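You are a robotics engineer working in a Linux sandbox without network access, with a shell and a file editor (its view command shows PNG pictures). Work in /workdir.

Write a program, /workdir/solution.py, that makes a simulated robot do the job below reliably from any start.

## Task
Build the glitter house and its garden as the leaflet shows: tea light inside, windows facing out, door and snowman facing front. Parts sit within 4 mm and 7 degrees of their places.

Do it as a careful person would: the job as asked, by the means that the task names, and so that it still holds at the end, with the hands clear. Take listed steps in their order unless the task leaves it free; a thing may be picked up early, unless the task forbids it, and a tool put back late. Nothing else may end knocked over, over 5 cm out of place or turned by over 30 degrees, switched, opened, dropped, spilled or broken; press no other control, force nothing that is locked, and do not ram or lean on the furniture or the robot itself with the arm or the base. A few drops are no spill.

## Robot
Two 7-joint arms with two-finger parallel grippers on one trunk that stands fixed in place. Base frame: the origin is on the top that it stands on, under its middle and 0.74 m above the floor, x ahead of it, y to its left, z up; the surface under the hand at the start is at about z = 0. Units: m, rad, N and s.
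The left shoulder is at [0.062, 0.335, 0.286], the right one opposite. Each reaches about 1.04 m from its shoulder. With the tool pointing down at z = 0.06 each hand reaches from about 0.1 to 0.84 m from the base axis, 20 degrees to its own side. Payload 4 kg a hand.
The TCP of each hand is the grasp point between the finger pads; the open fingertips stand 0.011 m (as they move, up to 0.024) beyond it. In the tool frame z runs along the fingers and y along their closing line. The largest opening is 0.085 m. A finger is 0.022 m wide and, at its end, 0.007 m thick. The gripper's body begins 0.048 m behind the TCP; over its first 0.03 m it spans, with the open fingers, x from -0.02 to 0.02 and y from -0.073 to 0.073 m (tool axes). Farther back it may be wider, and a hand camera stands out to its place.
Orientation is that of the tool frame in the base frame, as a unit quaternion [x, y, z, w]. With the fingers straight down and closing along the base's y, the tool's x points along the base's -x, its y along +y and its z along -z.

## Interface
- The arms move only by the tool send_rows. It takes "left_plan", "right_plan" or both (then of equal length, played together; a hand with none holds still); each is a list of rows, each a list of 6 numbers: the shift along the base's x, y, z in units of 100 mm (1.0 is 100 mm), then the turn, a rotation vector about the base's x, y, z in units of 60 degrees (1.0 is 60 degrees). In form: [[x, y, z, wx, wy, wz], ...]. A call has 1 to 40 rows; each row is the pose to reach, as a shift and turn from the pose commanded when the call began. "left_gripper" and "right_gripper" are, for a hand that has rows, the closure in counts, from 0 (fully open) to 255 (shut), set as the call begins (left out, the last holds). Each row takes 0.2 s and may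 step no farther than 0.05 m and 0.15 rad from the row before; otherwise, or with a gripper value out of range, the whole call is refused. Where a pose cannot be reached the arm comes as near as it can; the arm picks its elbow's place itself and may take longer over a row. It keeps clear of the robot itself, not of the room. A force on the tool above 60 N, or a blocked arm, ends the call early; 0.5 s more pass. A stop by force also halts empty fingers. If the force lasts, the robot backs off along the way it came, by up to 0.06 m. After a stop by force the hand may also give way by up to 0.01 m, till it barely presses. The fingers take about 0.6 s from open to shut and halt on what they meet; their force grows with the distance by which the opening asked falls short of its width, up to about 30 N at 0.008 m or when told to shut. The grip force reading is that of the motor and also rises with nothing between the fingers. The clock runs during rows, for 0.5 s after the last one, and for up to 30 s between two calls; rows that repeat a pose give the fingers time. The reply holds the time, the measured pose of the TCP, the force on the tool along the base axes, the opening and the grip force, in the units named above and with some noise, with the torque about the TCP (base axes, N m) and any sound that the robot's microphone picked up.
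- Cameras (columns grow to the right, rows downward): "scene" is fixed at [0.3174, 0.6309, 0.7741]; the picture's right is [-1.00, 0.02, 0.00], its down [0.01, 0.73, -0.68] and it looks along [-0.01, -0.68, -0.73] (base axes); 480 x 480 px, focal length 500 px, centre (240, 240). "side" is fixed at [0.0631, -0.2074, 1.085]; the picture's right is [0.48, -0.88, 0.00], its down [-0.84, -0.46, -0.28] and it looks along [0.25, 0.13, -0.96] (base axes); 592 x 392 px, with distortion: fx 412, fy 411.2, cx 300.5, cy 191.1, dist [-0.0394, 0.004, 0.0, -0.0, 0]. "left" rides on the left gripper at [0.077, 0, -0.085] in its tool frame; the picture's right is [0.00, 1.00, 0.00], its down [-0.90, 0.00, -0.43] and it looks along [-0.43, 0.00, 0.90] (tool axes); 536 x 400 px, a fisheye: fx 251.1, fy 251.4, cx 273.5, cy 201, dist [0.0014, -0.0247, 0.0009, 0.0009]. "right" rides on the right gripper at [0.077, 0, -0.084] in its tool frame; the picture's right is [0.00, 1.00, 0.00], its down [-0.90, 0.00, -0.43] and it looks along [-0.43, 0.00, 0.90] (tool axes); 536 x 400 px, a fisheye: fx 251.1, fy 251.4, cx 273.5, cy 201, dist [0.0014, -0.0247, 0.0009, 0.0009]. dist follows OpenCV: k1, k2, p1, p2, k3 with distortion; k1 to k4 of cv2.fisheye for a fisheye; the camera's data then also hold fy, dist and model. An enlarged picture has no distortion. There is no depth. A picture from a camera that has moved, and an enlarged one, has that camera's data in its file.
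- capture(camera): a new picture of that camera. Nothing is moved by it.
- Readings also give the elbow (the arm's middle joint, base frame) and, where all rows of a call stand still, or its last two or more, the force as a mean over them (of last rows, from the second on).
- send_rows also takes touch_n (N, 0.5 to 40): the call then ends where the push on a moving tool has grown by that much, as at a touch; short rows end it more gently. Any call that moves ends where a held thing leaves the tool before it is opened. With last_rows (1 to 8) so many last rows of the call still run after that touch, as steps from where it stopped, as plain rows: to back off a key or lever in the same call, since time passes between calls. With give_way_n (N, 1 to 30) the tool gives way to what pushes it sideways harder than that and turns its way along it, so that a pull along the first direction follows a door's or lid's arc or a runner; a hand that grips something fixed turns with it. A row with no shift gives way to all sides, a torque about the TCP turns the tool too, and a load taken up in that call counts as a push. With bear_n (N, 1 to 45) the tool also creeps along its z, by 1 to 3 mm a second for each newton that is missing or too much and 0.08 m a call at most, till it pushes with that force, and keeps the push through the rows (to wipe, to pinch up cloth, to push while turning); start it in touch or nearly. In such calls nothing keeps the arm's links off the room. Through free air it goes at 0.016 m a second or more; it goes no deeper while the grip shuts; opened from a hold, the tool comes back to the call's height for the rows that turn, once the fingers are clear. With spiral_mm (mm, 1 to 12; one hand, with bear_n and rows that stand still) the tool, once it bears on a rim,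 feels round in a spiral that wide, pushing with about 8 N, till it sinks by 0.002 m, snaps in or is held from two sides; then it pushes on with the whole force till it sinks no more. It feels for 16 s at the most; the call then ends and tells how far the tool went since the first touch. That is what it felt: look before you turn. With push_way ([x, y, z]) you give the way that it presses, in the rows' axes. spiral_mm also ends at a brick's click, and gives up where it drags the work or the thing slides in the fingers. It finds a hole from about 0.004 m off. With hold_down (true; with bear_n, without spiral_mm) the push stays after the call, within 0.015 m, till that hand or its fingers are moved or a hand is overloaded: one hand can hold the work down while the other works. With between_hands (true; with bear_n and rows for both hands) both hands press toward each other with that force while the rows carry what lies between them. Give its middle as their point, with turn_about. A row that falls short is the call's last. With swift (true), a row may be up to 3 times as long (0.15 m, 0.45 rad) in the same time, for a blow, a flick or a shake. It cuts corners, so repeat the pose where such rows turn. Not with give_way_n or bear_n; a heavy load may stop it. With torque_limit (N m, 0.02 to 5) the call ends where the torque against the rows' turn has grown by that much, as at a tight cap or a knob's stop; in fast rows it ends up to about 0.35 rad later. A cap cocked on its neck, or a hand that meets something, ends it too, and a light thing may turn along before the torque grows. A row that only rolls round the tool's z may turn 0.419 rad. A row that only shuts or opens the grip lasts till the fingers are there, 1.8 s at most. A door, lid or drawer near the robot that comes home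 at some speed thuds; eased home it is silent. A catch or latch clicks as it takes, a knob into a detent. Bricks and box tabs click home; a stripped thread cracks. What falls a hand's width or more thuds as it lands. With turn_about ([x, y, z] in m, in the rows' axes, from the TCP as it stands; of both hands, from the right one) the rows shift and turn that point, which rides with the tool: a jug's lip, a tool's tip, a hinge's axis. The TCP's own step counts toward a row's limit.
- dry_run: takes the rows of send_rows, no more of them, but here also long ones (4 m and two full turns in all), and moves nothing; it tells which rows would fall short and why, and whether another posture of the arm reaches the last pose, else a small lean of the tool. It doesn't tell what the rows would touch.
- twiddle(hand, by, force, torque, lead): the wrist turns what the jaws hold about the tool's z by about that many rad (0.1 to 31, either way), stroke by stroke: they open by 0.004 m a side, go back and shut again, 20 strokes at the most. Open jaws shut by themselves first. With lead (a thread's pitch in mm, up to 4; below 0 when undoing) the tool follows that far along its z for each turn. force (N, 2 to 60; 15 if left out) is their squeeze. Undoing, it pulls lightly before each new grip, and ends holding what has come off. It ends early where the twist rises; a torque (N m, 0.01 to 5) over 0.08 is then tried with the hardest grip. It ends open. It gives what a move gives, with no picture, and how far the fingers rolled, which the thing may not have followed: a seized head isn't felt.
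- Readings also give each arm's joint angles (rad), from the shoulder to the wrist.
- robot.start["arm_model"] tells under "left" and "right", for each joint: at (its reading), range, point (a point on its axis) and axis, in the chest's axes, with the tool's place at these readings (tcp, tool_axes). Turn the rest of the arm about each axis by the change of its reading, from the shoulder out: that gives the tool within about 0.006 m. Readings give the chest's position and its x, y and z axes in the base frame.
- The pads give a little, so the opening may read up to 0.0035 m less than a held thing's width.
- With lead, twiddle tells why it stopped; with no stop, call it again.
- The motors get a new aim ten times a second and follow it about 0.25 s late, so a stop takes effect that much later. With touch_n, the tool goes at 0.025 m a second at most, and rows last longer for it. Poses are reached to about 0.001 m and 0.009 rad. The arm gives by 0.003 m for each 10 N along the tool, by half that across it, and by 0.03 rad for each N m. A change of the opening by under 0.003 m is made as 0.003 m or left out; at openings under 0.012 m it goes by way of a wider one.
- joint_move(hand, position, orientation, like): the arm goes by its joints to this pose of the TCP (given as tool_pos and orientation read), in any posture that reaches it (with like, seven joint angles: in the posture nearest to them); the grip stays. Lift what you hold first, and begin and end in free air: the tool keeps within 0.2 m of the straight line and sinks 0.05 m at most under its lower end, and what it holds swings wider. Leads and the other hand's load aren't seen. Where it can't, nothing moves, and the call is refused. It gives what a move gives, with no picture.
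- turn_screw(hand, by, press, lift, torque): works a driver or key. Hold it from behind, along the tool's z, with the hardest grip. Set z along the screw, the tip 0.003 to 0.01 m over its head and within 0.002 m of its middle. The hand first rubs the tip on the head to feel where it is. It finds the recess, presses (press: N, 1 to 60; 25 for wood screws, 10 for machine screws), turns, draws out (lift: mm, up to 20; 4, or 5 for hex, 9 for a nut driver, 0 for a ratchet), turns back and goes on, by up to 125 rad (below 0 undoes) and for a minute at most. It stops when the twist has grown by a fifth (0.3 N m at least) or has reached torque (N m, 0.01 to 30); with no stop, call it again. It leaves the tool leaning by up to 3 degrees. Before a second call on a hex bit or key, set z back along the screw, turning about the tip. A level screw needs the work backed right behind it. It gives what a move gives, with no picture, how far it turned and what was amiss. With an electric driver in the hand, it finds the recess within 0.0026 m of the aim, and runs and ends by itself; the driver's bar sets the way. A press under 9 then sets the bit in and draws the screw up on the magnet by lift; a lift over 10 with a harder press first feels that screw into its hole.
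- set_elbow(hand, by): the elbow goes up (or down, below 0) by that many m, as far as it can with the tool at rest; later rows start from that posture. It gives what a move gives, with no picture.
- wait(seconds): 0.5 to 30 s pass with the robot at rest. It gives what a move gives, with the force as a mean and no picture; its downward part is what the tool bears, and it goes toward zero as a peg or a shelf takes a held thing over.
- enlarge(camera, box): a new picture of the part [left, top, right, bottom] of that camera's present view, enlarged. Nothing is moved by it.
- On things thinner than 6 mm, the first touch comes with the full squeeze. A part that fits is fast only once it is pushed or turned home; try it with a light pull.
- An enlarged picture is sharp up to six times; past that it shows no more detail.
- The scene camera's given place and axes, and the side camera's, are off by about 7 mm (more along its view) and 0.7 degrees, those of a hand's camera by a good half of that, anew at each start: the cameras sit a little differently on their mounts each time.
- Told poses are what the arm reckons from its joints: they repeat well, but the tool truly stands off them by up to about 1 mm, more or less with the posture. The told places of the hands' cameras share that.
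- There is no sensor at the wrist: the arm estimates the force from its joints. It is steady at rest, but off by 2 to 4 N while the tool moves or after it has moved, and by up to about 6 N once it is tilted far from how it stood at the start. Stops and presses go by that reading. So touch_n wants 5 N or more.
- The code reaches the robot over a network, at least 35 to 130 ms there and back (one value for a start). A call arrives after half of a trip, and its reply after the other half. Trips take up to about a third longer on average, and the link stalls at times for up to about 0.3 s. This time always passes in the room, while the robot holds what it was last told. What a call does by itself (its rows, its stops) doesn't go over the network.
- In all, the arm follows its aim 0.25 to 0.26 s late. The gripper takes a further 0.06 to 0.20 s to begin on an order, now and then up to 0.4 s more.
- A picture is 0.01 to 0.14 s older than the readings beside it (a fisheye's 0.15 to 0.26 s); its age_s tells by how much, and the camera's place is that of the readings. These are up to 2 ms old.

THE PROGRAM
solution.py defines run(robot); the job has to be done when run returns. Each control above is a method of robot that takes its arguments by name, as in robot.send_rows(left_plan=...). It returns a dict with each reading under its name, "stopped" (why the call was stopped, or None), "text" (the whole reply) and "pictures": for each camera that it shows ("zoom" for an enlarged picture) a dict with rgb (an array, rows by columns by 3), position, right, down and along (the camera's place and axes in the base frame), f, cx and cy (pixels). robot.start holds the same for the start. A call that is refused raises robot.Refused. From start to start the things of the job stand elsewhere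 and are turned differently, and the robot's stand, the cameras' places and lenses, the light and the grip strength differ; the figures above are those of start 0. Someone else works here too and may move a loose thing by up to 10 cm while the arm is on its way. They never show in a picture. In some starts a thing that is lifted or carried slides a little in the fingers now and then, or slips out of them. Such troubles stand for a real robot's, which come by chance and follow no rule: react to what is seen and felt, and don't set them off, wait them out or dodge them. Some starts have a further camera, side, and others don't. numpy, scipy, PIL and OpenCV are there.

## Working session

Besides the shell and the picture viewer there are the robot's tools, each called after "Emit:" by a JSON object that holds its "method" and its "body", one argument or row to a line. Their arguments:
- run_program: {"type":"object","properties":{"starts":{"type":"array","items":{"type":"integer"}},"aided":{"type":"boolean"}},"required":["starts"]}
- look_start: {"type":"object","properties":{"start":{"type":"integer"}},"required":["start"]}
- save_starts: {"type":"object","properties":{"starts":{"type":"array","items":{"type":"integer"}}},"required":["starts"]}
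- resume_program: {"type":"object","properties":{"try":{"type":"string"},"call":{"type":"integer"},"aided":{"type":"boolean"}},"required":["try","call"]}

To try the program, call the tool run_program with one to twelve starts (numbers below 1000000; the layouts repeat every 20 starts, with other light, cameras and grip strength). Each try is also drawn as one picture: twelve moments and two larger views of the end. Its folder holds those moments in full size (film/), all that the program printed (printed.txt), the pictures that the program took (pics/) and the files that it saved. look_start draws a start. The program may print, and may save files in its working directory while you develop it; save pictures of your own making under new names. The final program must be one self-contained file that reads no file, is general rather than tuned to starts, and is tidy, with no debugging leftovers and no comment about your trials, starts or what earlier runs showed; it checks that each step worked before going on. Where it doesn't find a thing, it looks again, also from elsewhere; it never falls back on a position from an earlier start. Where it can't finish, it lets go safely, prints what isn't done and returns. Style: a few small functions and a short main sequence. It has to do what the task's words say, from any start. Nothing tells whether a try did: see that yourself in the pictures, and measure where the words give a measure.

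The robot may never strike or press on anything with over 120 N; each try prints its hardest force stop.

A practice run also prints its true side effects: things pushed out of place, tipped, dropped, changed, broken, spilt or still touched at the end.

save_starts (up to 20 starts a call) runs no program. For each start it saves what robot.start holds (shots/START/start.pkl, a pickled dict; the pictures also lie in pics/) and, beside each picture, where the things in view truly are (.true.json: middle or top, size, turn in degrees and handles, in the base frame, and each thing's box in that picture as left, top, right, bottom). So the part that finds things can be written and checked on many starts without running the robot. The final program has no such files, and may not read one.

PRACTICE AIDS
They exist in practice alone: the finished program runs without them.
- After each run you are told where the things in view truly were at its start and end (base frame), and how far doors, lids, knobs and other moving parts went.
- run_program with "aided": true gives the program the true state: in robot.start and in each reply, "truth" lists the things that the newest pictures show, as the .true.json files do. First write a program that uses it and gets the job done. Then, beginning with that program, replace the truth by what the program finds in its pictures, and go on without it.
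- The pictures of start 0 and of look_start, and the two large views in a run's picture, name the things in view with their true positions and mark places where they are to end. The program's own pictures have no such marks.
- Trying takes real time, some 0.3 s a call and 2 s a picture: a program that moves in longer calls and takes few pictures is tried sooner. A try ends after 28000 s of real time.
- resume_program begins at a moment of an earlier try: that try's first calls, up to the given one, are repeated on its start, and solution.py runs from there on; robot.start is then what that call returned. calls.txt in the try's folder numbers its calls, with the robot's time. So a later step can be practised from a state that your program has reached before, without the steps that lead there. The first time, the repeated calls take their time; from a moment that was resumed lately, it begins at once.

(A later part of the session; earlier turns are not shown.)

View /workdir/pics/t.png

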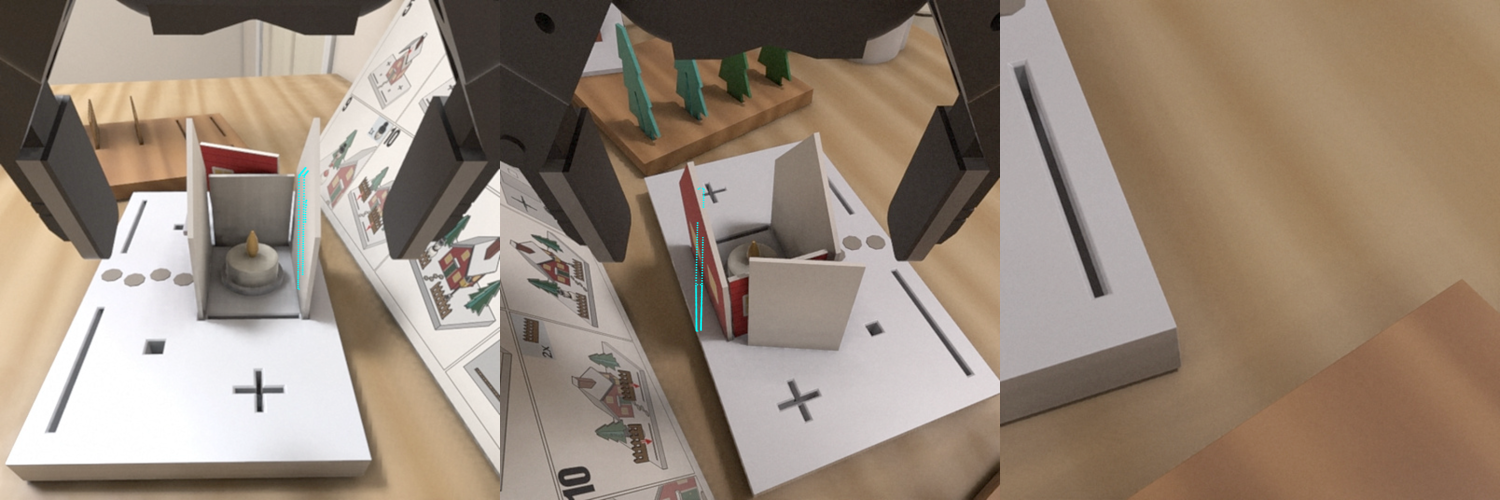

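```bash
cd /workdir; wc -l src/*.py; ls dev; cat src/h_building.py
```

```text
  236 src/a_geometry.py
  236 src/b_models.py
  380 src/c_vision.py
  173 src/d_robot.py
   72 src/e_routes.py
  228 src/f_finding.py
  128 src/g_planning.py
  214 src/h_building.py
 1667 total
_e.py
_t.py
all.sh
build.py
catch.py
draw.py
e1.py
e2.py
e3.py
ed.py
evalm.py
exam.py
exp1.py
exp2.py
exp3.py
exp4.py
exp5.py
exp6.py
exp7.py
exp_common.py
f_head.py
f_roof.py
fake.py
fakeall.sh
fitp.py
hook.py
hook_roof.py
kit_truth.py
lg.sh
lib0.py
lt.sh
m1.py
m_base.py
mktruth.py
pads.py
pads2.py
plan_at.py
r2.py
r3.py
rack_fit.py
rack_fit2.py
rack_rect.py
rect.py
rectb.py
relerr.py
resid.py
resume.py
shares.py
sheet.py
slide_stats.py
snap.py
sol.py
surv.py
t1.py
t2.py
t3.py
t4.py
t5.py
t6.py
t7.py
t8.py
t_calib.py
t_exam.py
t_slide.py
t_slide2.py
t_survey.py
t_tray.py
tries.py
truth.py
truth013.pkl
vars.py
z.py
z2.py


# ---------------------------------------------------------------- building

DITHER = [(0, 0), (0, 1), (0, -1), (1.2, 0), (-1.2, 0)]  # where to try in turn while a part catches on the rim of its slot


class Builder(Cell):
    """Takes the parts to their seats."""

    def free_spots(self, part):
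        """Places on the table between the arms, the roomiest first."""
        others = [t for t in self.scene + trunk() if t is not part]
        return sorted(itertools.product(range(130, 500, 30), range(-240, 241, 40)), key=lambda spot: 0.2 * spot[0] + 0.1 * abs(spot[1])
                      - min(t.shape.distance(part.shape, inv(t.T) @ pose(*spot, 20), 90) for t in others))

    def laid_out(self, part, attitude):
        """Poses on free places of the table, in an attitude that is turned all round."""
        turns = np.array([pose(yaw=yaw) @ attitude for yaw in range(0, 360, 30)])[:, :3, :3]
        return [T for spot in self.free_spots(part)[:2] for T in set_down(part.shape, turns, np.tile(spot, (len(turns), 1)), [])]

    def stopovers(self, part):
        """Supports, and seats on them, from which a part can be gripped anew."""
        if part.rack:
            return [(part.rack, part.rack_slots)]
        return [(self.table, self.laid_out(part, pose(roll=tilt) @ pose(yaw=90) @ inv(part.level()))) for tilt, _ in part.rests[:1 + part.rolls]]

    def carry(self, arm, goal, gap=None):
        if not self.travel(arm, goal, gap):
            raise Trouble("there is no clear way")

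    def pick(self, part, plan):
        """Takes a part from where it rests, or from the other hand."""
        arm, grip, giver = plan.arm, plan.grip, plan.giver and plan.giver.arm
        way = self.hand(arm, grip.width + PLAY).retreat(part.T @ grip.T)
        self.carry(arm, shifted(part.T @ grip.T, way * BACK_OFF), grip.width + PLAY)
        self.check(part, [self.view(a, part.middle(), part.shape.radius + 25) for a in (arm, giver) if a])
        goal = (part.T if giver else part.straightened()) @ grip.T @ pose(z=grip.dip)
        arm.glide(shifted(goal, way * (BACK_OFF - 15)), 46)
        arm.glide(goal, 10)
        arm.width = grip.width
        if not arm.holds() or abs(arm.gap - grip.width) > 1.6 + 0.13 * grip.width:
            self.let_go(arm)
            raise Lost(part)
        part.put(arm.T @ inv(grip.T @ pose(z=grip.dip)), arm)
        if giver:
            self.let_go(giver)
            self.park(giver)
        arm.glide(shifted(arm.T, LIFT * UP), 6)

    def let_go(self, arm):
        arm.fingers(arm.width + PLAY)
        arm.glide(shifted(arm.T, self.hand(arm).retreat(arm.T) * BACK_OFF))

    def lay_down(self, arm):
        """Puts what a hand holds on a free place of the table, by touch."""
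        part = self.load(arm)
        self.carry(arm, shifted(arm.T, np.r_[self.free_spots(part)[0], part.shape.radius + 40] - part.middle()))
        arm.follow(arm.line(arm.T, shifted(arm.T, -UP * self.hand(arm).lowest(arm.T)), 4), touch_n=8)
        part.put(part.T)
        self.let_go(arm)

    def measure(self, part, plan):
        """Fits the part, and what it is to sit on, to what both hands see."""
        focus = (part.middle() + moved(plan.support.T @ plan.seat, part.shape.middle) + part.T[:3, 3]) / 3
        radius = 0.8 * (part.shape.radius + norm(part.middle() - focus) + 30)
        views = [self.view(arm, focus, radius) for arm in (plan.arm, self.other(plan.arm))]
        free = [(t, (0.5, 0.5, 0.5, 2, 2, 0.5) if t.carrier else (2, 2, 1, 0.1, 0.1, 1))
                for t in (plan.support.carrier, plan.support) if t not in (None, self.table)]
        closing = np.round(np.abs(plan.grip.T[:3, 1]))
        free.append((part, np.r_[4 - 4 * closing, 5 * closing] if part.carrier is plan.arm and plan.grip.width < 5 else part.freedom))
        missed = track(views, free, self.scene, [(views[:1], WOBBLE), (views[1:], WOBBLE * 1.5)])
        if missed:
            raise Lost(missed)

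    def aim(self, part, plan, height):
        """Holds the part over its seat, by eye. Returns the plan with the grip as it truly is."""
        arm = plan.arm
        for _ in range(3):
            self.measure(part, plan)
            plan = plan._replace(grip=plan.grip._replace(T=inv(part.local)))
            goal, end = hand_pose(plan, height), hand_pose(plan)
            if turn_between(arm.T, goal) > 20 or arm.strain(end) > 1.1 or Hand(arm, arm.gap, self.obstacles(arm, self.other(arm))).clearance(end, 0) < -1:
                raise Trouble("it has shifted too far in the hand")
            if norm(moved(goal @ part.local, part.shape.outline) - moved(part.T, part.shape.outline), axis=1).max() < 3:
                break
            arm.glide(goal, 6)
        return plan

    def lower(self, part, plan, height, way):
        """Takes the part from a height over its seat down a way, given as offsets from the seat, and tries again where it catches."""
        arm = plan.arm
        for aside in DITHER:
            plan = self.aim(part, plan, height)
            seat = plan.seat @ pose(*aside)
            stations = [arm.T, *(plan.support.T @ frame(seat[:3, 3]) @ step @ frame((0, 0, 0), seat[:3, :3]) @ plan.grip.T for step in (pose(z=height), *way))]
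            arm.follow([T for a, b in zip(stations, stations[1:]) for T in arm.line(a, b, 4)], touch_n=15)
            if not arm.holds():
                raise Lost(part)
            self.measure(part, plan)
            if (inv(plan.support.T) @ part.T - plan.seat - way[-1])[2, 3] < 2.3:
                return
            arm.glide(stations[1], 6)
        raise Trouble("it catches on its way in")

    def place(self, part, plan):
        arm = plan.arm
        plan = plan._replace(grip=plan.grip._replace(T=inv(part.local)))
        hover = hover_height(plan, part, self.obstacles(arm))
        self.carry(arm, hand_pose(plan, hover + BACK_OFF))
        if plan.support is not self.table:
            board = plan.support.carrier or plan.support
            self.check(board, [self.view(arm, hand_pose(plan)[:3, 3], 120)])
        high = arm.T
        try:
            arm.glide(hand_pose(plan, hover + 25), 15)
            hands = [Thing("hand", hand_shape(round(arm.gap)), hand_pose(plan, height)) for height in (0, hover)]
            watcher = self.face(Thing(part.name, part.shape, plan.support.T @ plan.seat), [self.other(arm)],
                                part.watched_from[-1:], hands + arm.parts()[1:], arm.T[:3, 1], hover)
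            part.watched_from.append(watcher.camera())
            heights = [hover, *(h for h in part.pauses if h < hover - 10)]
            for height, target in zip(heights, heights[1:]):
                self.lower(part, plan, height, [pose(z=target)])
            way_in = {part.support: part.way_in, part.rack: circling(RACK_TOP - RACK_SLOT_FLOOR)}.get(plan.support, [])
            self.lower(part, plan, heights[-1], way_in + [pose(z=-0.3)])
        except Trouble:
            arm.follow(arm.line(arm.T, shifted(arm.T, UP * (high - arm.T)[2, 3]), 6))
            raise
        part.put(part.T)
        self.let_go(arm)
        self.measure(part, plan)
        part.settle()

    def move(self, part, setbacks):
        """Takes a part to its seat, or a step toward that. Tells whether there was a way."""
        self.park(*self.arms)
        plan = Planner(self, part, setbacks).choose()
        if plan and plan.giver:
            if part.carrier is not plan.giver.arm:
                self.pick(part, plan.giver)
            self.carry(plan.giver.arm, hand_pose(plan.giver))
        if plan:
            if part.carrier is not plan.arm:
                self.pick(part, plan)
            self.place(part, plan)
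        return bool(plan)

    def install(self, part):
        """Brings a part to its seat, and tries again where a step fails."""
        setbacks = unseen = 0
        for _ in range(12):
            try:
                if part.carrier in self.arms and not part.carrier.holds():
                    part.put(shifted(part.T, UP * (20 - part.middle()[2])))
                    self.lost = part
                unseen = unseen + 1 if self.lost is part and part.carrier in self.arms else 0
                if unseen > 2:
                    self.lay_down(part.carrier)
                if self.lost and self.lost.carrier not in self.arms:
                    self.find_again(self.lost)
                self.lost = None
                if part.carrier is part.support:
                    return
                if not self.move(part, setbacks):
                    raise Stuck(f"there is no way to grip the {part.name}")
            except Lost as missing:
                self.lost = missing.args[0]
            except Trouble as trouble:
                print(f"{part.name}: {trouble}")
                setbacks += 1
        raise Stuck(f"the {part.name} does not get to its place")

    def inspect(self):
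        """Looks the finished model over from three sides, and closely at what seems amiss. Tells whether all is in place."""
        views = []
        for _ in range(3):
            views.append(self.look_at(self.base, 0, views))
        if track(views, [(self.base, self.base.freedom)], self.scene, [([view], WOBBLE) for view in views[1:]]):
            self.find_again(self.base)
            return False
        for part in self.parts:
            seat = part.local
            if sum(len(visible_edges(view, part, self.scene, 500)[0]) for view in views) > 60:
                if track(views, [(part, part.freedom)], self.scene) or not part.settle():
                    part.put(part.support.T @ seat)
                    if not self.examine(part) or not part.settle():
                        self.find_again(part)
        return all(part.carrier is part.support for part in self.parts)

    def finish(self, arm):
        if self.load(arm):
            self.lay_down(arm)
        self.park(arm)


def run(robot):
    builder = Builder(robot)
    try:
        builder.survey()
        for _ in range(3):
            for part in builder.parts:
                builder.install(part)
            if builder.inspect():
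                break
        else:
            raise Stuck("the parts do not stay in their places")
    except (Trouble, Stuck) as trouble:
        missing = [part.name for part in builder.parts if part.carrier is not part.support or part is builder.lost]
        print(f"Stopped, as {trouble}. Not in place: {', '.join(missing)}.")
    for arm in builder.arms:
        try:
            builder.finish(arm)
        except Trouble as trouble:
            print(f"The {arm.side} hand is not clear, as {trouble}.")
```

```bash
cd /workdir; cat src/g_planning.py
```

```text
# ---------------------------------------------------------------- choosing grips

PLAY, LIFT, MEETING_HEIGHT = 12.0, 22.0, 290.0
Plan = namedtuple("Plan", "arm grip support seat giver", defaults=[None])


def hand_pose(plan, height=0):
    """The pose of the hand that holds the part at a height over the plan's seat."""
    return plan.support.T @ pose(z=height) @ plan.seat @ plan.grip.T


def hover_height(plan, part, obstacles):
    """The least height over the seat from which on the part and the hand are clear of everything."""
    hand = Hand(plan.arm, plan.grip.width, obstacles, (part.shape, inv(plan.grip.T)))
    clear = [hand.clearance(hand_pose(plan, height), 5) >= 5 for height in range(8, 160, 3)]
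    return next((8 + 3 * k for k in range(len(clear)) if all(clear[k:k + 10])), 160)


class Planner:
    """Finds the arm, grip and seat for a part that leave the most room and strain the least."""

    def __init__(self, cell, part, setbacks):
        self.cell, self.part, self.setbacks, self.rooms = cell, part, setbacks, {}
        self.holder = part.carrier if part.carrier in cell.arms else None
        self.obstacles = {arm: cell.obstacles(arm, part, self.holder) for arm in cell.arms}

    def tightness(self, arm, width, T):
        """A cost for the want of room round a grip at the pose T: open, and shut on the way straight up."""
        key = arm, width, *np.round(T[:3] * (50, 50, 50, 1)).flat
        if key not in self.rooms:
            least, shut = Hand(arm, width + PLAY, self.obstacles[arm]).clearance(T, 8), Hand(arm, width, self.obstacles[arm])
            for rise in range(0, 60, 12):
                least = shut.clearance(shifted(T, rise * UP), least) if least > 1 else 0
            self.rooms[key] = least
        return 60 / self.rooms[key] - 60 / 8 if self.rooms[key] > 1 else np.inf

    def tight_at_start(self, plan):
        if self.holder:
            return 0
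        fouls = hand_shape(plan.grip.width + 4).distance(self.part.shape, inv(plan.grip.T), 0) < -0.5
        return np.inf if fouls else self.tightness(plan.arm, plan.grip.width, self.part.T @ plan.grip.T)

    def tight_at_end(self, plan):
        return self.tightness(plan.arm, plan.grip.width, hand_pose(plan))

    def takes(self, grips):
        """The ways to take the part as it is now, as cost, arm and grip."""
        if self.holder:
            return [(0, self.holder, Grip(inv(self.part.local), self.holder.width, 0))]
        whims = np.random.default_rng(self.setbacks).uniform(0, 10 * self.setbacks, len(grips))  # so that a failed grip gives way to others
        grips = [grip._replace(T=self.part.level() @ grip.T, cost=grip.cost + whim) for grip, whim in zip(grips, whims)]
        return [(grip.cost + arm.effort(self.part.T @ grip.T), arm, grip) for arm in self.cell.arms for grip in grips]

    def plans(self, takes, support, seats):
        plans = [(cost + 4 * k * (len(seats) < 5), Plan(arm, grip, support, seat))
                 for cost, arm, grip in takes if cost < np.inf for k, seat in enumerate(seats)]
        return [(cost + plan.arm.effort(hand_pose(plan)), plan) for cost, plan in plans]

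    def workable(self, plan):
        """Whether the arm has a clear way to the part, on to the seat and out again."""
        arm, grip, part, obstacles = plan.arm, plan.grip, self.part, self.obstacles[plan.arm]
        rest, seat = plan.giver.seat if plan.giver else part.T, plan.support.T @ plan.seat
        hover, loaded = hover_height(plan, part, obstacles), Hand(arm, grip.width, obstacles, (part.shape, inv(grip.T)))
        start, over, low, goal = rest @ grip.T, *(hand_pose(plan, height) for height in (hover + BACK_OFF, hover, 0))

        def empty(place):
            return Hand(arm, grip.width + PLAY, obstacles + [Thing(part.name, part.shape, place)])

        there = [] if arm is self.holder else empty(rest).approach(start)
        across = there is not None and loaded.passes(arm.line(over, low, 15), 3) and next(loaded.routes(shifted(start, LIFT * UP), over), None)
        out = across and list(itertools.islice(empty(seat).ways_out(goal), 1))
        return out and arm.reaches(there + [start] + across + [goal] + out)

    def best(self, grips, support, seats, *penalties):
        ranked = best_first(self.plans(self.takes(grips), support, seats), self.tight_at_start, self.tight_at_end, *penalties)
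        return next(filter(self.workable, itertools.islice(ranked, 20)), None)

    def direct(self):
        return self.best(self.part.grips, self.part.support, self.part.seats)

    def dead_end(self, plan):
        """A cost that bars a stopover from which the part cannot go straight to its seat."""
        key = plan.seat.tobytes()
        if key not in self.rooms:
            onward = copy.copy(self)
            onward.part, onward.holder = copy.copy(self.part), None
            onward.part.put(plan.support.T @ plan.seat)
            self.rooms[key] = 0 if onward.direct() else np.inf
        return self.rooms[key]

    def by_stopover(self):
        grips = self.part.grips + self.part.spare_grips
        return next(filter(None, (self.best(grips, *stopover, self.dead_end) for stopover in self.cell.stopovers(self.part))), None)

    def meetings(self, give, take):
        """Pairs of a cost and the taker's plan, for poses in which one hand can hold the part out to the other."""
        a, b = give.grip.T, take.grip.T
        giving, taking = (hand_shape(round(plan.grip.width + PLAY)) for plan in (give, take))
        between = [inv(a) @ b @ pose(z=-back) for back in (0, 20, 40)]
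        if angle(a[:3, 2], b[:3, 2]) < 55 or any(min(giving.distance(taking, T, 6), taking.distance(giving, inv(T), 6)) < 6 for T in between):
            return []
        up, left = -unit(a[:3, 2] + b[:3, 2]), unit(b[:3, 2] - a[:3, 2]) * give.arm.sign
        upright = frame((0, 0, 0), np.array([np.cross(left, up), left, up])) @ frame(-(a[:3, 3] + b[:3, 3]) / 2)
        seats = [pose(x, y, MEETING_HEIGHT, yaw, pitch) @ upright
                 for x, y, yaw, pitch in itertools.product((260, 380), (-120, 0, 120), (0, -30, 30), (0, -30))]
        costs = [give.arm.effort(seat @ a) + take.arm.effort(seat @ b) for seat in seats]
        return [(costs[k], take._replace(giver=give._replace(seat=seats[k]))) for k in np.argsort(costs)[:2]]

    def handed_over(self):
        part, pairs = self.part, []
        gives = [(cost, Plan(arm, grip, self.cell.table, None)) for cost, arm, grip in self.takes(part.spare_grips + part.grips)]
        for arm in self.cell.arms:
            own = list(itertools.islice(best_first([(c, p) for c, p in gives if p.arm is not arm], self.tight_at_start), 8))
            seated = self.plans([(grip.cost, arm, grip) for grip in part.grips * bool(own)], part.support, part.seats)
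            for k, take in enumerate(itertools.islice(best_first(seated, self.tight_at_end), 12)):
                pairs += [(cost + 2 * j + k + self.tight_at_start(give) + self.tight_at_end(take) + give.arm.effort(part.T @ give.grip.T), plan)
                          for j, give in enumerate(own) for cost, plan in self.meetings(give, take)]
        return next((p for p in itertools.islice(best_first(pairs), 20) if self.workable(p.giver) and self.workable(p)), None)

    def into_the_open(self):
        part = self.part
        return None if part.carrier else self.best(part.grips + part.spare_grips, self.cell.table, self.cell.laid_out(part, part.T))

    def choose(self):
        """Straight to the seat if that can be done; else to where it can be gripped anew, by way of the other hand, or just to more room."""
        return self.direct() or self.by_stopover() or self.handed_over() or self.into_the_open()
```

```bash
cd /workdir; cat src/d_robot.py src/e_routes.py
```

```text
# ---------------------------------------------------------------- the robot

DOWN = pose(pitch=180)
UPPER_ARM, FOREARM, WRIST, OPEN = 420.0, 314.0, 310.0, 85.6


@lru_cache(None)
def hand_shape(gap):
    inner, tip, knuckle = gap / 2, fingertip(gap), 62 + gap * 0.155

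    def level(z, half_width, y0, y1):
        return box((-half_width, half_width), (y0, y1), (z,))

    finger = [np.vstack([level(tip, 11, inner, inner + 7), level(tip - 6.5, 11.5, inner, inner + 12.5),
                         level(tip - 39, 12.5, inner, inner + 12.5)]),
              np.vstack([level(tip - 39, 19, inner + 1, inner + 18), level(tip - 46, 19, inner, inner + 31), level(-60, 19, 5, 25)]),
              np.vstack([level(tip - 46, 14, inner + 10, inner + 31), level(gap * 0.3 - 60, 14, knuckle - 15, knuckle),
                         level(-92, 14, 20, knuckle), level(-110, 14, 20, 40)])]
    body = [np.vstack([level(-48, 19, -20, 20), level(-97, 32, -38, 38)]), lathe([(39, -97), (39, -135), (47, -160), (47, -350)], 12),
            box((-56, -30), (-16, 16), (-121, -82)), box((30, 88), (-15, 15), (-125, -89)), box((30, 82), (-46, 46), (-172, -133))]
    return Shape([(ROBOT, p) for p in finger + [f * (1, -1, 1) for f in finger] + body], 14)


def pads_shape(gap):
    """The finger pads as their own camera sees them."""
    tip = fingertip(gap)
    pad = np.array([(x, y, z) for x, y in ((-11, 0), (9, 0), (11, 1.2), (11, 7.5), (-11, 7.5)) for z in (-37.5, 0)])
    finger = [(BLACK, pad), (ROBOT, box((-12, 12), (7, 14), (-45, -5))), (ROBOT, box((-19, 19), (-1, 20), (-70, -35)))]
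    return Shape([(colour, (p + (0, gap / 2, tip)) * (1, side, 1)) for colour, p in finger for side in (1, -1)], 1.5)


@lru_cache(None)
def trunk():
    columns = [lathe([(48, 0), (48, 200), (55, 290), (40, 345)], 16, (60, y)) for y in (-331, 331)]
    mast = [lathe([(45, 0), (45, 90)], 12), box((-130, 60), (-28, 28), (90, 135)), box((-130, 25), (-22, 22), (135, 700))]
    return [Thing("trunk", Shape([(ROBOT, p)], 5)) for p in columns + mast]


def tool_pose(x, y, z, yaw, pitch):
    """At yaw 0 the hand's camera looks away from the robot; pitch lifts its gaze."""
    return pose(x, y, z, yaw, -pitch) @ DOWN


class Arm:
    """One arm with its gripper and camera."""

    def __init__(self, robot, side):
        self.robot, self.side, self.sign = robot, side, 1 if side == "left" else -1
        self.shoulder = np.add(robot.start["chest position"], robot.start["arm_model"][side]["point"][1]) * 1000
        self.read(robot.start)
        self.lens = robot.start["pictures"][side]
        self.mount = inv(self.T) @ camera_pose(self.lens)
        self.correction, self.white, self.width = np.eye(4), np.full(3, 200.0), OPEN
        self.home = tool_pose(450, 400 * self.sign, 330, -90 * self.sign, 0)

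    def read(self, reply):
        position, turn, gap, elbow = (np.array(reply[f"{self.side}_{k}"]) for k in ("tool_pos", "orientation", "finger_gap", "elbow"))
        self.T = frame(position * 1000, Rotation.from_quat(turn).as_matrix())
        self.gap, self.elbow = float(np.clip(gap * 1000, 0, OPEN)), elbow * 1000
        return reply["stopped"]

    def call(self, control, **arguments):
        try:
            return getattr(self.robot, control)(**arguments)
        except self.robot.Refused as refusal:
            raise Trouble(f"{control} was refused: {refusal}") from refusal

    def links(self, T, elbow):
        return Shape([(ROBOT, rod(moved(T, -WRIST * UP), elbow, 48)), (ROBOT, rod(elbow, self.shoulder, 55))], 30)

    def parts(self):
        return [Thing("hand", hand_shape(round(self.gap)), self.T), Thing("links", self.links(self.T, self.elbow))]

    def waypoint(self, T):
        """Position, lean and yaw of a pose, and the twist of the wrist there. The yaw never wraps within the wrist's range."""
        lean = unit(np.cross(-UP, T[:3, 2]))[:2] * angle(-UP, T[:3, 2])
        x, y, _ = T[:3, 1] @ nudge(np.r_[0, 0, 0, lean, 0])[:3, :3]
        ahead, left, _ = moved(T, -WRIST * UP) - self.shoulder
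        neutral = np.degrees(np.arctan2(left, ahead)) + 180
        twist = (np.degrees(np.arctan2(-x, y)) - neutral + 180) % 360 - 180
        return np.r_[T[:3, 3], lean, neutral + twist], twist

    def raised_elbow(self, T):
        to_wrist = moved(T, -WRIST * UP) - self.shoulder
        along = min(UPPER_ARM, (UPPER_ARM ** 2 - FOREARM ** 2 + to_wrist @ to_wrist) / (2 * norm(to_wrist)))
        up = unit(UP - unit(to_wrist) * unit(to_wrist)[2])
        return self.shoulder + unit(to_wrist) * along + up * np.sqrt(max(0, UPPER_ARM ** 2 - along ** 2))

    def strain(self, T):
        """How near a pose is to the limits of the arm, which lie at 1."""
        wrist = moved(T, -WRIST * UP)
        bend = angle(unit(wrist - self.raised_elbow(T)), T[:3, 2])
        return max(abs(self.waypoint(T)[1]) / 155, bend / 112, abs(norm(wrist - self.shoulder) - 480) / 228)

    def effort(self, T):
        strain = self.strain(T)
        return (max(0, strain - 0.6) * 12) ** 2 + norm(T[:2, 3] - self.home[:2, 3]) / 150 if strain < 1 else np.inf

    def line(self, start, goal, step=46):
        """Poses from start (left out) to goal, a row apart."""
        a, b = self.waypoint(start)[0], self.waypoint(goal)[0]
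        count = int(max(norm((b - a)[:3]) / step, (1.6 * norm((b - a)[3:5]) + abs(b - a)[5]) / 8.2)) + 1
        return [nudge(np.r_[w[:5], 0]) @ pose(yaw=w[5]) @ DOWN for w in np.linspace(a, b, count + 1)[1:]]

    def rows(self, poses):
        rows, turn = [], np.zeros(3)
        for T in poses:
            short = Rotation.from_matrix(T[:3, :3] @ self.T[:3, :3].T).as_rotvec()
            turn = min(short, short - 2 * np.pi * unit(short), key=lambda way: norm(way - turn))
            rows.append([*((T[:3, 3] - self.T[:3, 3]) / 100).tolist(), *(turn * 3 / np.pi).tolist()])
        return rows

    def reaches(self, poses):
        rows = self.rows(poses)[::-1][::len(poses) // 40 + 1][::-1]
        try:
            return "fall short" not in self.call("dry_run", **{f"{self.side}_plan": rows})["text"]
        except Trouble:
            return False

    def follow(self, poses, gap=None, **options):
        """Moves through the poses and rests at the last. Returns why it stopped early, if it did."""
        poses = [*poses, poses[-1]]
        if gap is not None:
            options[f"{self.side}_gripper"] = int(np.clip(round(255 * (1 - gap / OPEN)), 0, 255))
        while poses:
            count = next((k for k, T in enumerate(poses) if k == 40 or turn_between(self.T, T) > 170), len(poses))
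            stopped = self.read(self.call("send_rows", **{f"{self.side}_plan": self.rows(poses[:count])}, **options))
            if stopped:
                return stopped
            if norm(self.T[:3, 3] - poses[count - 1][:3, 3]) > 8 or turn_between(self.T, poses[count - 1]) > 4:
                return "the arm fell short"
            poses = poses[count:]
        return None

    def go(self, poses, gap=None):
        stopped = self.follow(poses, gap)
        if stopped:
            raise Trouble(stopped)

    def glide(self, goal, step=12):
        self.go(self.line(self.T, goal, step))

    def fingers(self, gap):
        self.go([self.T] * 3, gap)

    def holds(self):
        """Shuts the fingers, and tells whether they halt on something."""
        self.follow([self.T] * 3, 0)
        return self.gap > 1.2

    def reset_posture(self):
        self.read(self.call("joint_move", hand=self.side, position=(self.home[:3, 3] / 1000).tolist(),
                            orientation=Rotation.from_matrix(self.home[:3, :3]).as_quat().tolist(), like=[-0.17, 0.2, 0, 1.55, 0, 1.4, -1.4]))

    def camera(self):
        return self.T @ self.mount

    def picture(self, point, radius):
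        """An enlarged picture of what lies within the radius of a point."""
        x, y, z = moved(inv(self.camera()), point)
        half = np.clip(np.arctan2(radius, norm((x, y, z))) * self.lens["f"], 16, 130)
        centre = unit(np.array([x, y])) * np.arctan2(np.hypot(x, y), z) * self.lens["f"] + (self.lens["cx"], self.lens["cy"])
        centre = np.clip(centre, half, np.array(self.lens["rgb"].shape[1::-1]) - half)
        return self.call("enlarge", camera=self.side, box=[int(v) for v in (*centre - half, *centre + half)])["pictures"]["zoom"]

    def locate_camera(self):
        """Finds where the camera truly sits on the hand, by the open fingers."""
        view, pads = View(self.picture(self.T[:3, 3], 50), self), Thing("pads", pads_shape(self.gap), self.T)
        balance_white(self, [view])
        refine([view], [(pads, np.zeros(6))], [], (12, 8, 4, 2, 1, 0.6), [([view], (6, 6, 6, 0, 0, 0))])
        self.correction = inv(view.told) @ view.local


# ---------------------------------------------------------------- finding ways

CRUISE, MARGIN, BACK_OFF = 175.0, 20.0, 60.0


def best_first(options, *penalties):
    """The options, given as (cost, option), by rising cost; the slow penalties are added only where they matter."""
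    queue = sorted((cost, k, 0, option) for k, (cost, option) in enumerate(options))
    while queue and queue[0][0] < np.inf:
        cost, k, stage, option = heapq.heappop(queue)
        if stage == len(penalties):
            yield option
        else:
            heapq.heappush(queue, (cost + penalties[stage](option), k, stage + 1, option))


class Hand:
    """An arm's hand at some opening, with what it holds (a shape and its pose in the hand), among obstacles."""

    def __init__(self, arm, gap, obstacles, load=None):
        self.arm, self.obstacles = arm, [(t.shape, inv(t.T)) for t in obstacles]
        self.bodies = [(hand_shape(round(gap)), np.eye(4))] + [load] * bool(load)

    def clearance(self, T, limit=MARGIN):
        limit = min(limit, self.lowest(T))
        for (body, local), (shape, back) in itertools.product(self.bodies, self.obstacles):
            there = back @ T @ local
            limit = body.distance(shape, inv(there), limit) if shape.radius < min(100, body.radius) else shape.distance(body, there, limit)
        return limit

    def lowest(self, T):
        return min(moved(T @ local, body.outline)[:, 2].min() for body, local in self.bodies)

    def passes(self, poses, margin):
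        return all(self.arm.strain(T) < 1.05 for T in poses) and all(self.clearance(T, margin) >= margin for T in poses)

    def ways_out(self, T, height=CRUISE):
        """Poses at a height that can be reached straight from T, without coming closer to anything."""
        rise, margin = height - self.lowest(T), min(8, self.clearance(T) - 0.7)
        if rise < 1:
            yield T
            return
        back = -T[:3, 2]
        for way in (back, UP, back + UP, *(2 * UP + pose(yaw=yaw)[:3, 0] for yaw in range(0, 360, 45))):
            goal = shifted(T, way / max(way[2], 0.4) * rise)
            if self.passes(self.arm.line(T, goal, 10), margin):
                yield goal

    def retreat(self, T):
        """The direction in which to back away from T."""
        way = (next(self.ways_out(T), shifted(T, UP)) - T)[:3, 3]
        return unit(way) if way.any() else -T[:3, 2]

    def routes(self, start, goal):
        """Ways from start to goal: out of the tight place, across, and in. A load goes no higher than it has to."""
        rng, line = np.random.default_rng(0), self.arm.line
        for height in (60, 90, 130, CRUISE) if len(self.bodies) > 1 else (CRUISE,):
            outs, ins = (list(itertools.islice(self.ways_out(T, height), 2)) for T in (start, goal))
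            for attempt in range((40 if height == CRUISE else 1) * bool(outs and ins)):
                a, b = outs[attempt // 2 % len(outs)], ins[attempt % len(ins)]
                across = line(a, b, 25 if height < CRUISE else 46)
                if attempt >= 4:
                    via = shifted(across[rng.integers(len(across))], rng.uniform((-60, -120, 0), (160, 120, 100)))
                    across = line(a, via) + line(via, b)
                if self.passes([a, *across], min(self.clearance(a), self.clearance(b)) - 1 if height == CRUISE else MARGIN):
                    yield line(start, a, 22) + across + line(b, goal, 22)

    def approach(self, T):
        """A route to where the hand stands back from T, or None."""
        return next(self.ways_out(T), None) is not None and next(self.routes(self.arm.T, shifted(T, self.retreat(T) * BACK_OFF)), None) or None
```

```bash
cd /workdir; cat src/f_finding.py
```

```text
# ---------------------------------------------------------------- looking for things

TOUR = [(450, 400, 330, 270, 0), (330, 0, 250, 230, 0), (220, 30, 250, 140, 10), (330, 130, 250, 50, 0),
        (190, 200, 300, 35, 30), (330, 470, 300, 110, 0), (240, 330, 320, 190, 15)]
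TABLE_TOP = (0, -620), (620, 620)
WOBBLE = np.array([1, 1, 1, 0.2, 0.2, 0.2])  # how far a camera may be off its told pose


class Cell:
    """The two arms, and the things that they have found."""

    def __init__(self, robot):
        self.arms = [Arm(robot, "left"), Arm(robot, "right")]
        self.table = Thing("table", Shape([(UNKNOWN, box((-50, 800), (-900, 900), (-20, 0)))]))
        self.base = Thing("base", base_shape())
        self.racks = [Thing("wall rack", rack_shape(WALL_SLOTS)), Thing("tree rack", rack_shape(TREE_SLOTS))]
        for rack in self.racks:
            rack.faint = True
        self.parts = kit(self.base, *self.racks)
        self.scene, self.lost = [], None

    def other(self, arm):
        return self.arms[arm is self.arms[0]]

    def load(self, arm):
        return next((part for part in self.parts if part.carrier is arm), None)

    def obstacles(self, arm, *but):
        other = self.other(arm)
        return [t for t in self.scene if t.carrier is not arm and t not in but] + trunk() + other.parts() * (other not in but)

    def hand(self, arm, gap=None):
        load = self.load(arm)
        return Hand(arm, gap or arm.gap, self.obstacles(arm), load and (load.shape, load.local))

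    def rise(self, arm):
        hand = self.hand(arm)
        arm.glide(next(hand.ways_out(shifted(arm.T, 5 * UP)), shifted(arm.T, UP * (CRUISE - hand.lowest(arm.T)))), 20)

    def travel(self, arm, goal, gap=None):
        """Takes a hand to a pose if there is a clear way, and tells whether there was."""
        if gap and gap > arm.gap + 5 and self.hand(arm, gap).clearance(arm.T, 10) < 10:
            self.rise(arm)
        route = next((r for r in itertools.islice(self.hand(arm, gap).routes(arm.T, goal), 5) if arm.reaches(r)), None)
        if route:
            arm.go(route, gap)
        return bool(route)

    def park(self, *arms):
        """Takes free hands home, the higher one first."""
        def away(arm):
            return self.load(arm) is None and norm(arm.T - arm.home) > 3

        arms = sorted(filter(away, arms), key=lambda arm: -arm.T[2, 3])
        for arm in arms:
            self.travel(arm, arm.home)
        for arm in arms:
            if away(arm) and not self.travel(arm, arm.home):
                self.rise(arm)
            if away(arm) or norm(arm.elbow - arm.raised_elbow(arm.home)) > 70:
                arm.reset_posture()

    def view(self, arm, point, radius):
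        return View(arm.picture(point, radius), arm, [p for a in self.arms for p in a.parts()] + trunk())

    def tour(self):
        """Wide views of the whole table."""
        views = []
        for arm in self.arms:
            self.park(self.other(arm))
            for x, y, z, yaw, pitch in TOUR * (self.load(arm) is None):
                if self.travel(arm, tool_pose(x, y * arm.sign, z, yaw * arm.sign, pitch), OPEN):
                    views.append(self.view(arm, moved(arm.camera(), np.array([0, -100, 300])), 400))
        return views

    def face(self, thing, arms, unlike=(), hidden_by=(), axis=None, headroom=0):
        """Takes a free hand to where its camera sees most of a thing, and returns its arm.

        It looks from another side than the cameras at the poses unlike, if it can along a level axis,
        and so that its own fingers leave some headroom over the thing in view.
        """
        middle, options = thing.middle(), []
        screens = [t for t in self.scene if t.name != thing.name and t.carrier not in self.arms] + [thing, *hidden_by, *trunk()]
        for azimuth, slope, farther in itertools.product(range(0, 360, 20), (20, 38, 52, 63), (0, 100)):
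            toward = pose(yaw=azimuth, pitch=slope)[:3, 2]
            eye = middle + toward * (230 + farther + thing.shape.radius)
            seen = np.mean(in_sight(thing, eye, screens, 150)[2])
            amiss = farther / 5 + sum(max(0, 75 - angle(toward, unit(T[:3, 3] - middle))) for T in unlike)
            if axis is not None:
                amiss += (min(angle(unit(toward[:2]), way * unit(axis[:2])) for way in (1, -1)) / 11) ** 2
            for arm, aside in itertools.product([a for a in arms if self.load(a) is None], (0, -25, 25)):
                T = tool_pose(*eye, azimuth + 180 + aside, slope - 33 + headroom * slope / 500) @ frame(-arm.mount[:3, 3])
                way = norm((arm.waypoint(T)[0] - arm.waypoint(arm.T)[0]) / (50, 50, 50, 15, 15, 15))
                options.append((-40 * np.log(seen + 0.005) + amiss + way + arm.effort(T) + abs(aside) / 3 + abs(slope - 42) / 4, (arm, T)))

        def crowding(option):
            arm, T = option
            if Hand(arm, OPEN, [*self.obstacles(arm), *hidden_by]).clearance(T, 25) < 25:
                return np.inf
            links = arm.links(T, arm.raised_elbow(T))
            return 2 * (15 - min((links.distance(t.shape, t.T, 15) for t in hidden_by), default=15))

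        for arm, T in itertools.islice(best_first(options, crowding), 40):
            self.park(self.other(arm))
            if self.travel(arm, T, OPEN):
                return arm
        raise Trouble(f"no place to see the {thing.name} from")

    def look_at(self, thing, margin, unlike=()):
        return self.view(self.face(thing, self.arms, [view.T for view in unlike]), thing.middle(), thing.shape.radius + margin)

    def check(self, thing, views):
        """Fits a thing, and what it sits on, to views; it has to be about where it was thought to be."""
        carrier = [(thing.carrier, (2, 2, 0.5, 0, 0, 1))] if isinstance(thing.carrier, Thing) else []
        if track(views, carrier + [(thing, np.multiply(thing.freedom, 0.15 if carrier else 0.3))], self.scene, [([v], WOBBLE) for v in views[1:]]):
            raise Lost(thing)

    def spot(self, thing, views, region=TABLE_TOP, ruled_out=()):
        """Puts a thing where it fits the views best, and tells how well that is."""
        self.scene += [t for t in (thing, *self.parts) if (t is thing or t.rides_on(thing)) and t not in self.scene]
        evidence = Evidence(thing, views, self.scene, ruled_out)
        thing.T = search(thing, evidence, *region)[0]
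        return evidence.agreement(thing.T)

    def with_riders(self, thing):
        """What to fit so that a thing moves as one with all that sits in it."""
        return [(t, np.zeros(6)) for t in self.scene if t.carrier is thing] + [(thing, thing.freedom)]

    def fit_closely(self, thing, views):
        """Fits a thing to views of it from near its present place, and tells whether its edges and colours are there."""
        place, cameras, fits = thing.middle()[:2], [view.local for view in views], []
        for T in [thing.T, *distinct(search(thing, Evidence(thing, views, self.scene), place - 14, place + 14), thing.shape)[:3]]:
            thing.T = T
            edges = max(fit(views, self.with_riders(thing), self.scene, (5, 2.5, 1.2, 0.6), [([v], WOBBLE) for v in views]))
            fits.append((edges, colour_fit(thing, views, self.scene), thing.T))
            for view, camera in zip(views, cameras):
                view.local = camera
        edges, colours, thing.T = max(fits, key=lambda found: found[0] + found[1] / 3)
        return edges > 0.68 and colours > 0.25

    def examine(self, thing):
        """Tells whether a thing is about where it was spotted, by a close look from two sides."""
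        spotted, views = thing.T, []
        for _ in range(2):
            views.append(self.look_at(thing, 22, views))
            found = self.fit_closely(thing, views)
            if not found:
                thing.T = spotted
        return found

    def find(self, thing, views, region=TABLE_TOP):
        """Looks closely at the likeliest places in the views till the thing is found."""
        ruled_out = []
        for _ in range(3):
            if self.spot(thing, views, region, ruled_out) < 0.02 and ruled_out:
                break
            if self.examine(thing):
                thing.settle()
                return True
            ruled_out.append(thing.middle())
        return False

    def find_again(self, thing):
        """Looks for a thing round its last place, and then all over the table."""
        for arm in filter(self.load, self.arms):
            self.travel(arm, arm.home)
        if isinstance(thing.carrier, Thing):
            self.find_again(thing.carrier)
        thing.put(thing.T)
        first = self.look_at(thing, 140)
        near = thing.middle()[:2] - 140, thing.middle()[:2] + 140
        if not self.find(thing, [first, self.look_at(thing, 140, [first])], near) and not self.find(thing, self.tour()):
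            raise Trouble(f"the {thing.name} is nowhere to be seen")

    def calibrate(self, views):
        """Finds the base, and by it each camera's white and how it is truly turned on the hand."""
        groups = [(arm, [view for view in views if view.arm is arm]) for arm in self.arms]
        self.spot(self.base, views)
        for windows in ((12, 8, 4, 2), (2, 1, 0.6)):
            share, = refine(views, [(self.base, (20, 20, 0, 0, 0, 5))], self.scene, windows, [(own, (0, 0, 0, 0.5, 0.5, 0.5)) for _, own in groups])
        if share < 0.5:
            return False
        for arm, own in groups:
            balance_white(arm, own, self.base)
            arm.correction = inv(own[0].told) @ own[0].local
        return True

    def mark(self, thing, views, region=TABLE_TOP):
        """Notes roughly where a thing stands that is only to be kept clear of."""
        if self.spot(thing, views, region) < 0.25:
            self.scene.remove(thing)
        else:
            refine(views, [(thing, (30, 40, 0, 0, 0, 12))], self.scene, (40, 20, 10, 5))

    def find_base(self):
        """Tours the table till the base is found, and returns the views."""
        for _ in range(2):
            views, self.scene = self.tour(), []
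            for arm in self.arms:
                balance_white(arm, [view for view in views if view.arm is arm])
            leaflet, tray = Thing("leaflet", leaflet_shape()), Thing("tray", tray_shape())
            self.mark(leaflet, views)
            if self.calibrate(views):
                self.mark(tray, views, ((0, -850), (620, 850)))
                tray.shape = Shape([(UNKNOWN, box((-141, 141), (-123, 123), (0, 70)))], 10)
                wall = pose(max(self.base.T[0, 3] + 350, leaflet.T[0, 3] + 228))
                self.scene.append(Thing("room wall", Shape([(CREAM, box((0, 50), (-900, 900), (0, 700)))]), wall))
                return views
        raise Trouble("the base is nowhere to be seen")

    def survey(self):
        for arm in self.arms:
            arm.locate_camera()
            arm.glide(shifted(arm.T, UP * (330 - arm.T[2, 3])), 46)
            arm.reset_posture()
        views = self.find_base()
        for rack in reversed(self.racks):
            if self.spot(rack, views) < 0.12:
                self.find_again(rack)
            refine(views, self.with_riders(rack), self.scene, (8, 4, 2, 1))
        loose = sorted((part for part in self.parts if part.carrier is None), key=lambda part: -part.shape.radius)
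        for part in loose:
            self.spot(part, views)
        for part in loose:
            if not self.examine(part):
                self.find_again(part)
```

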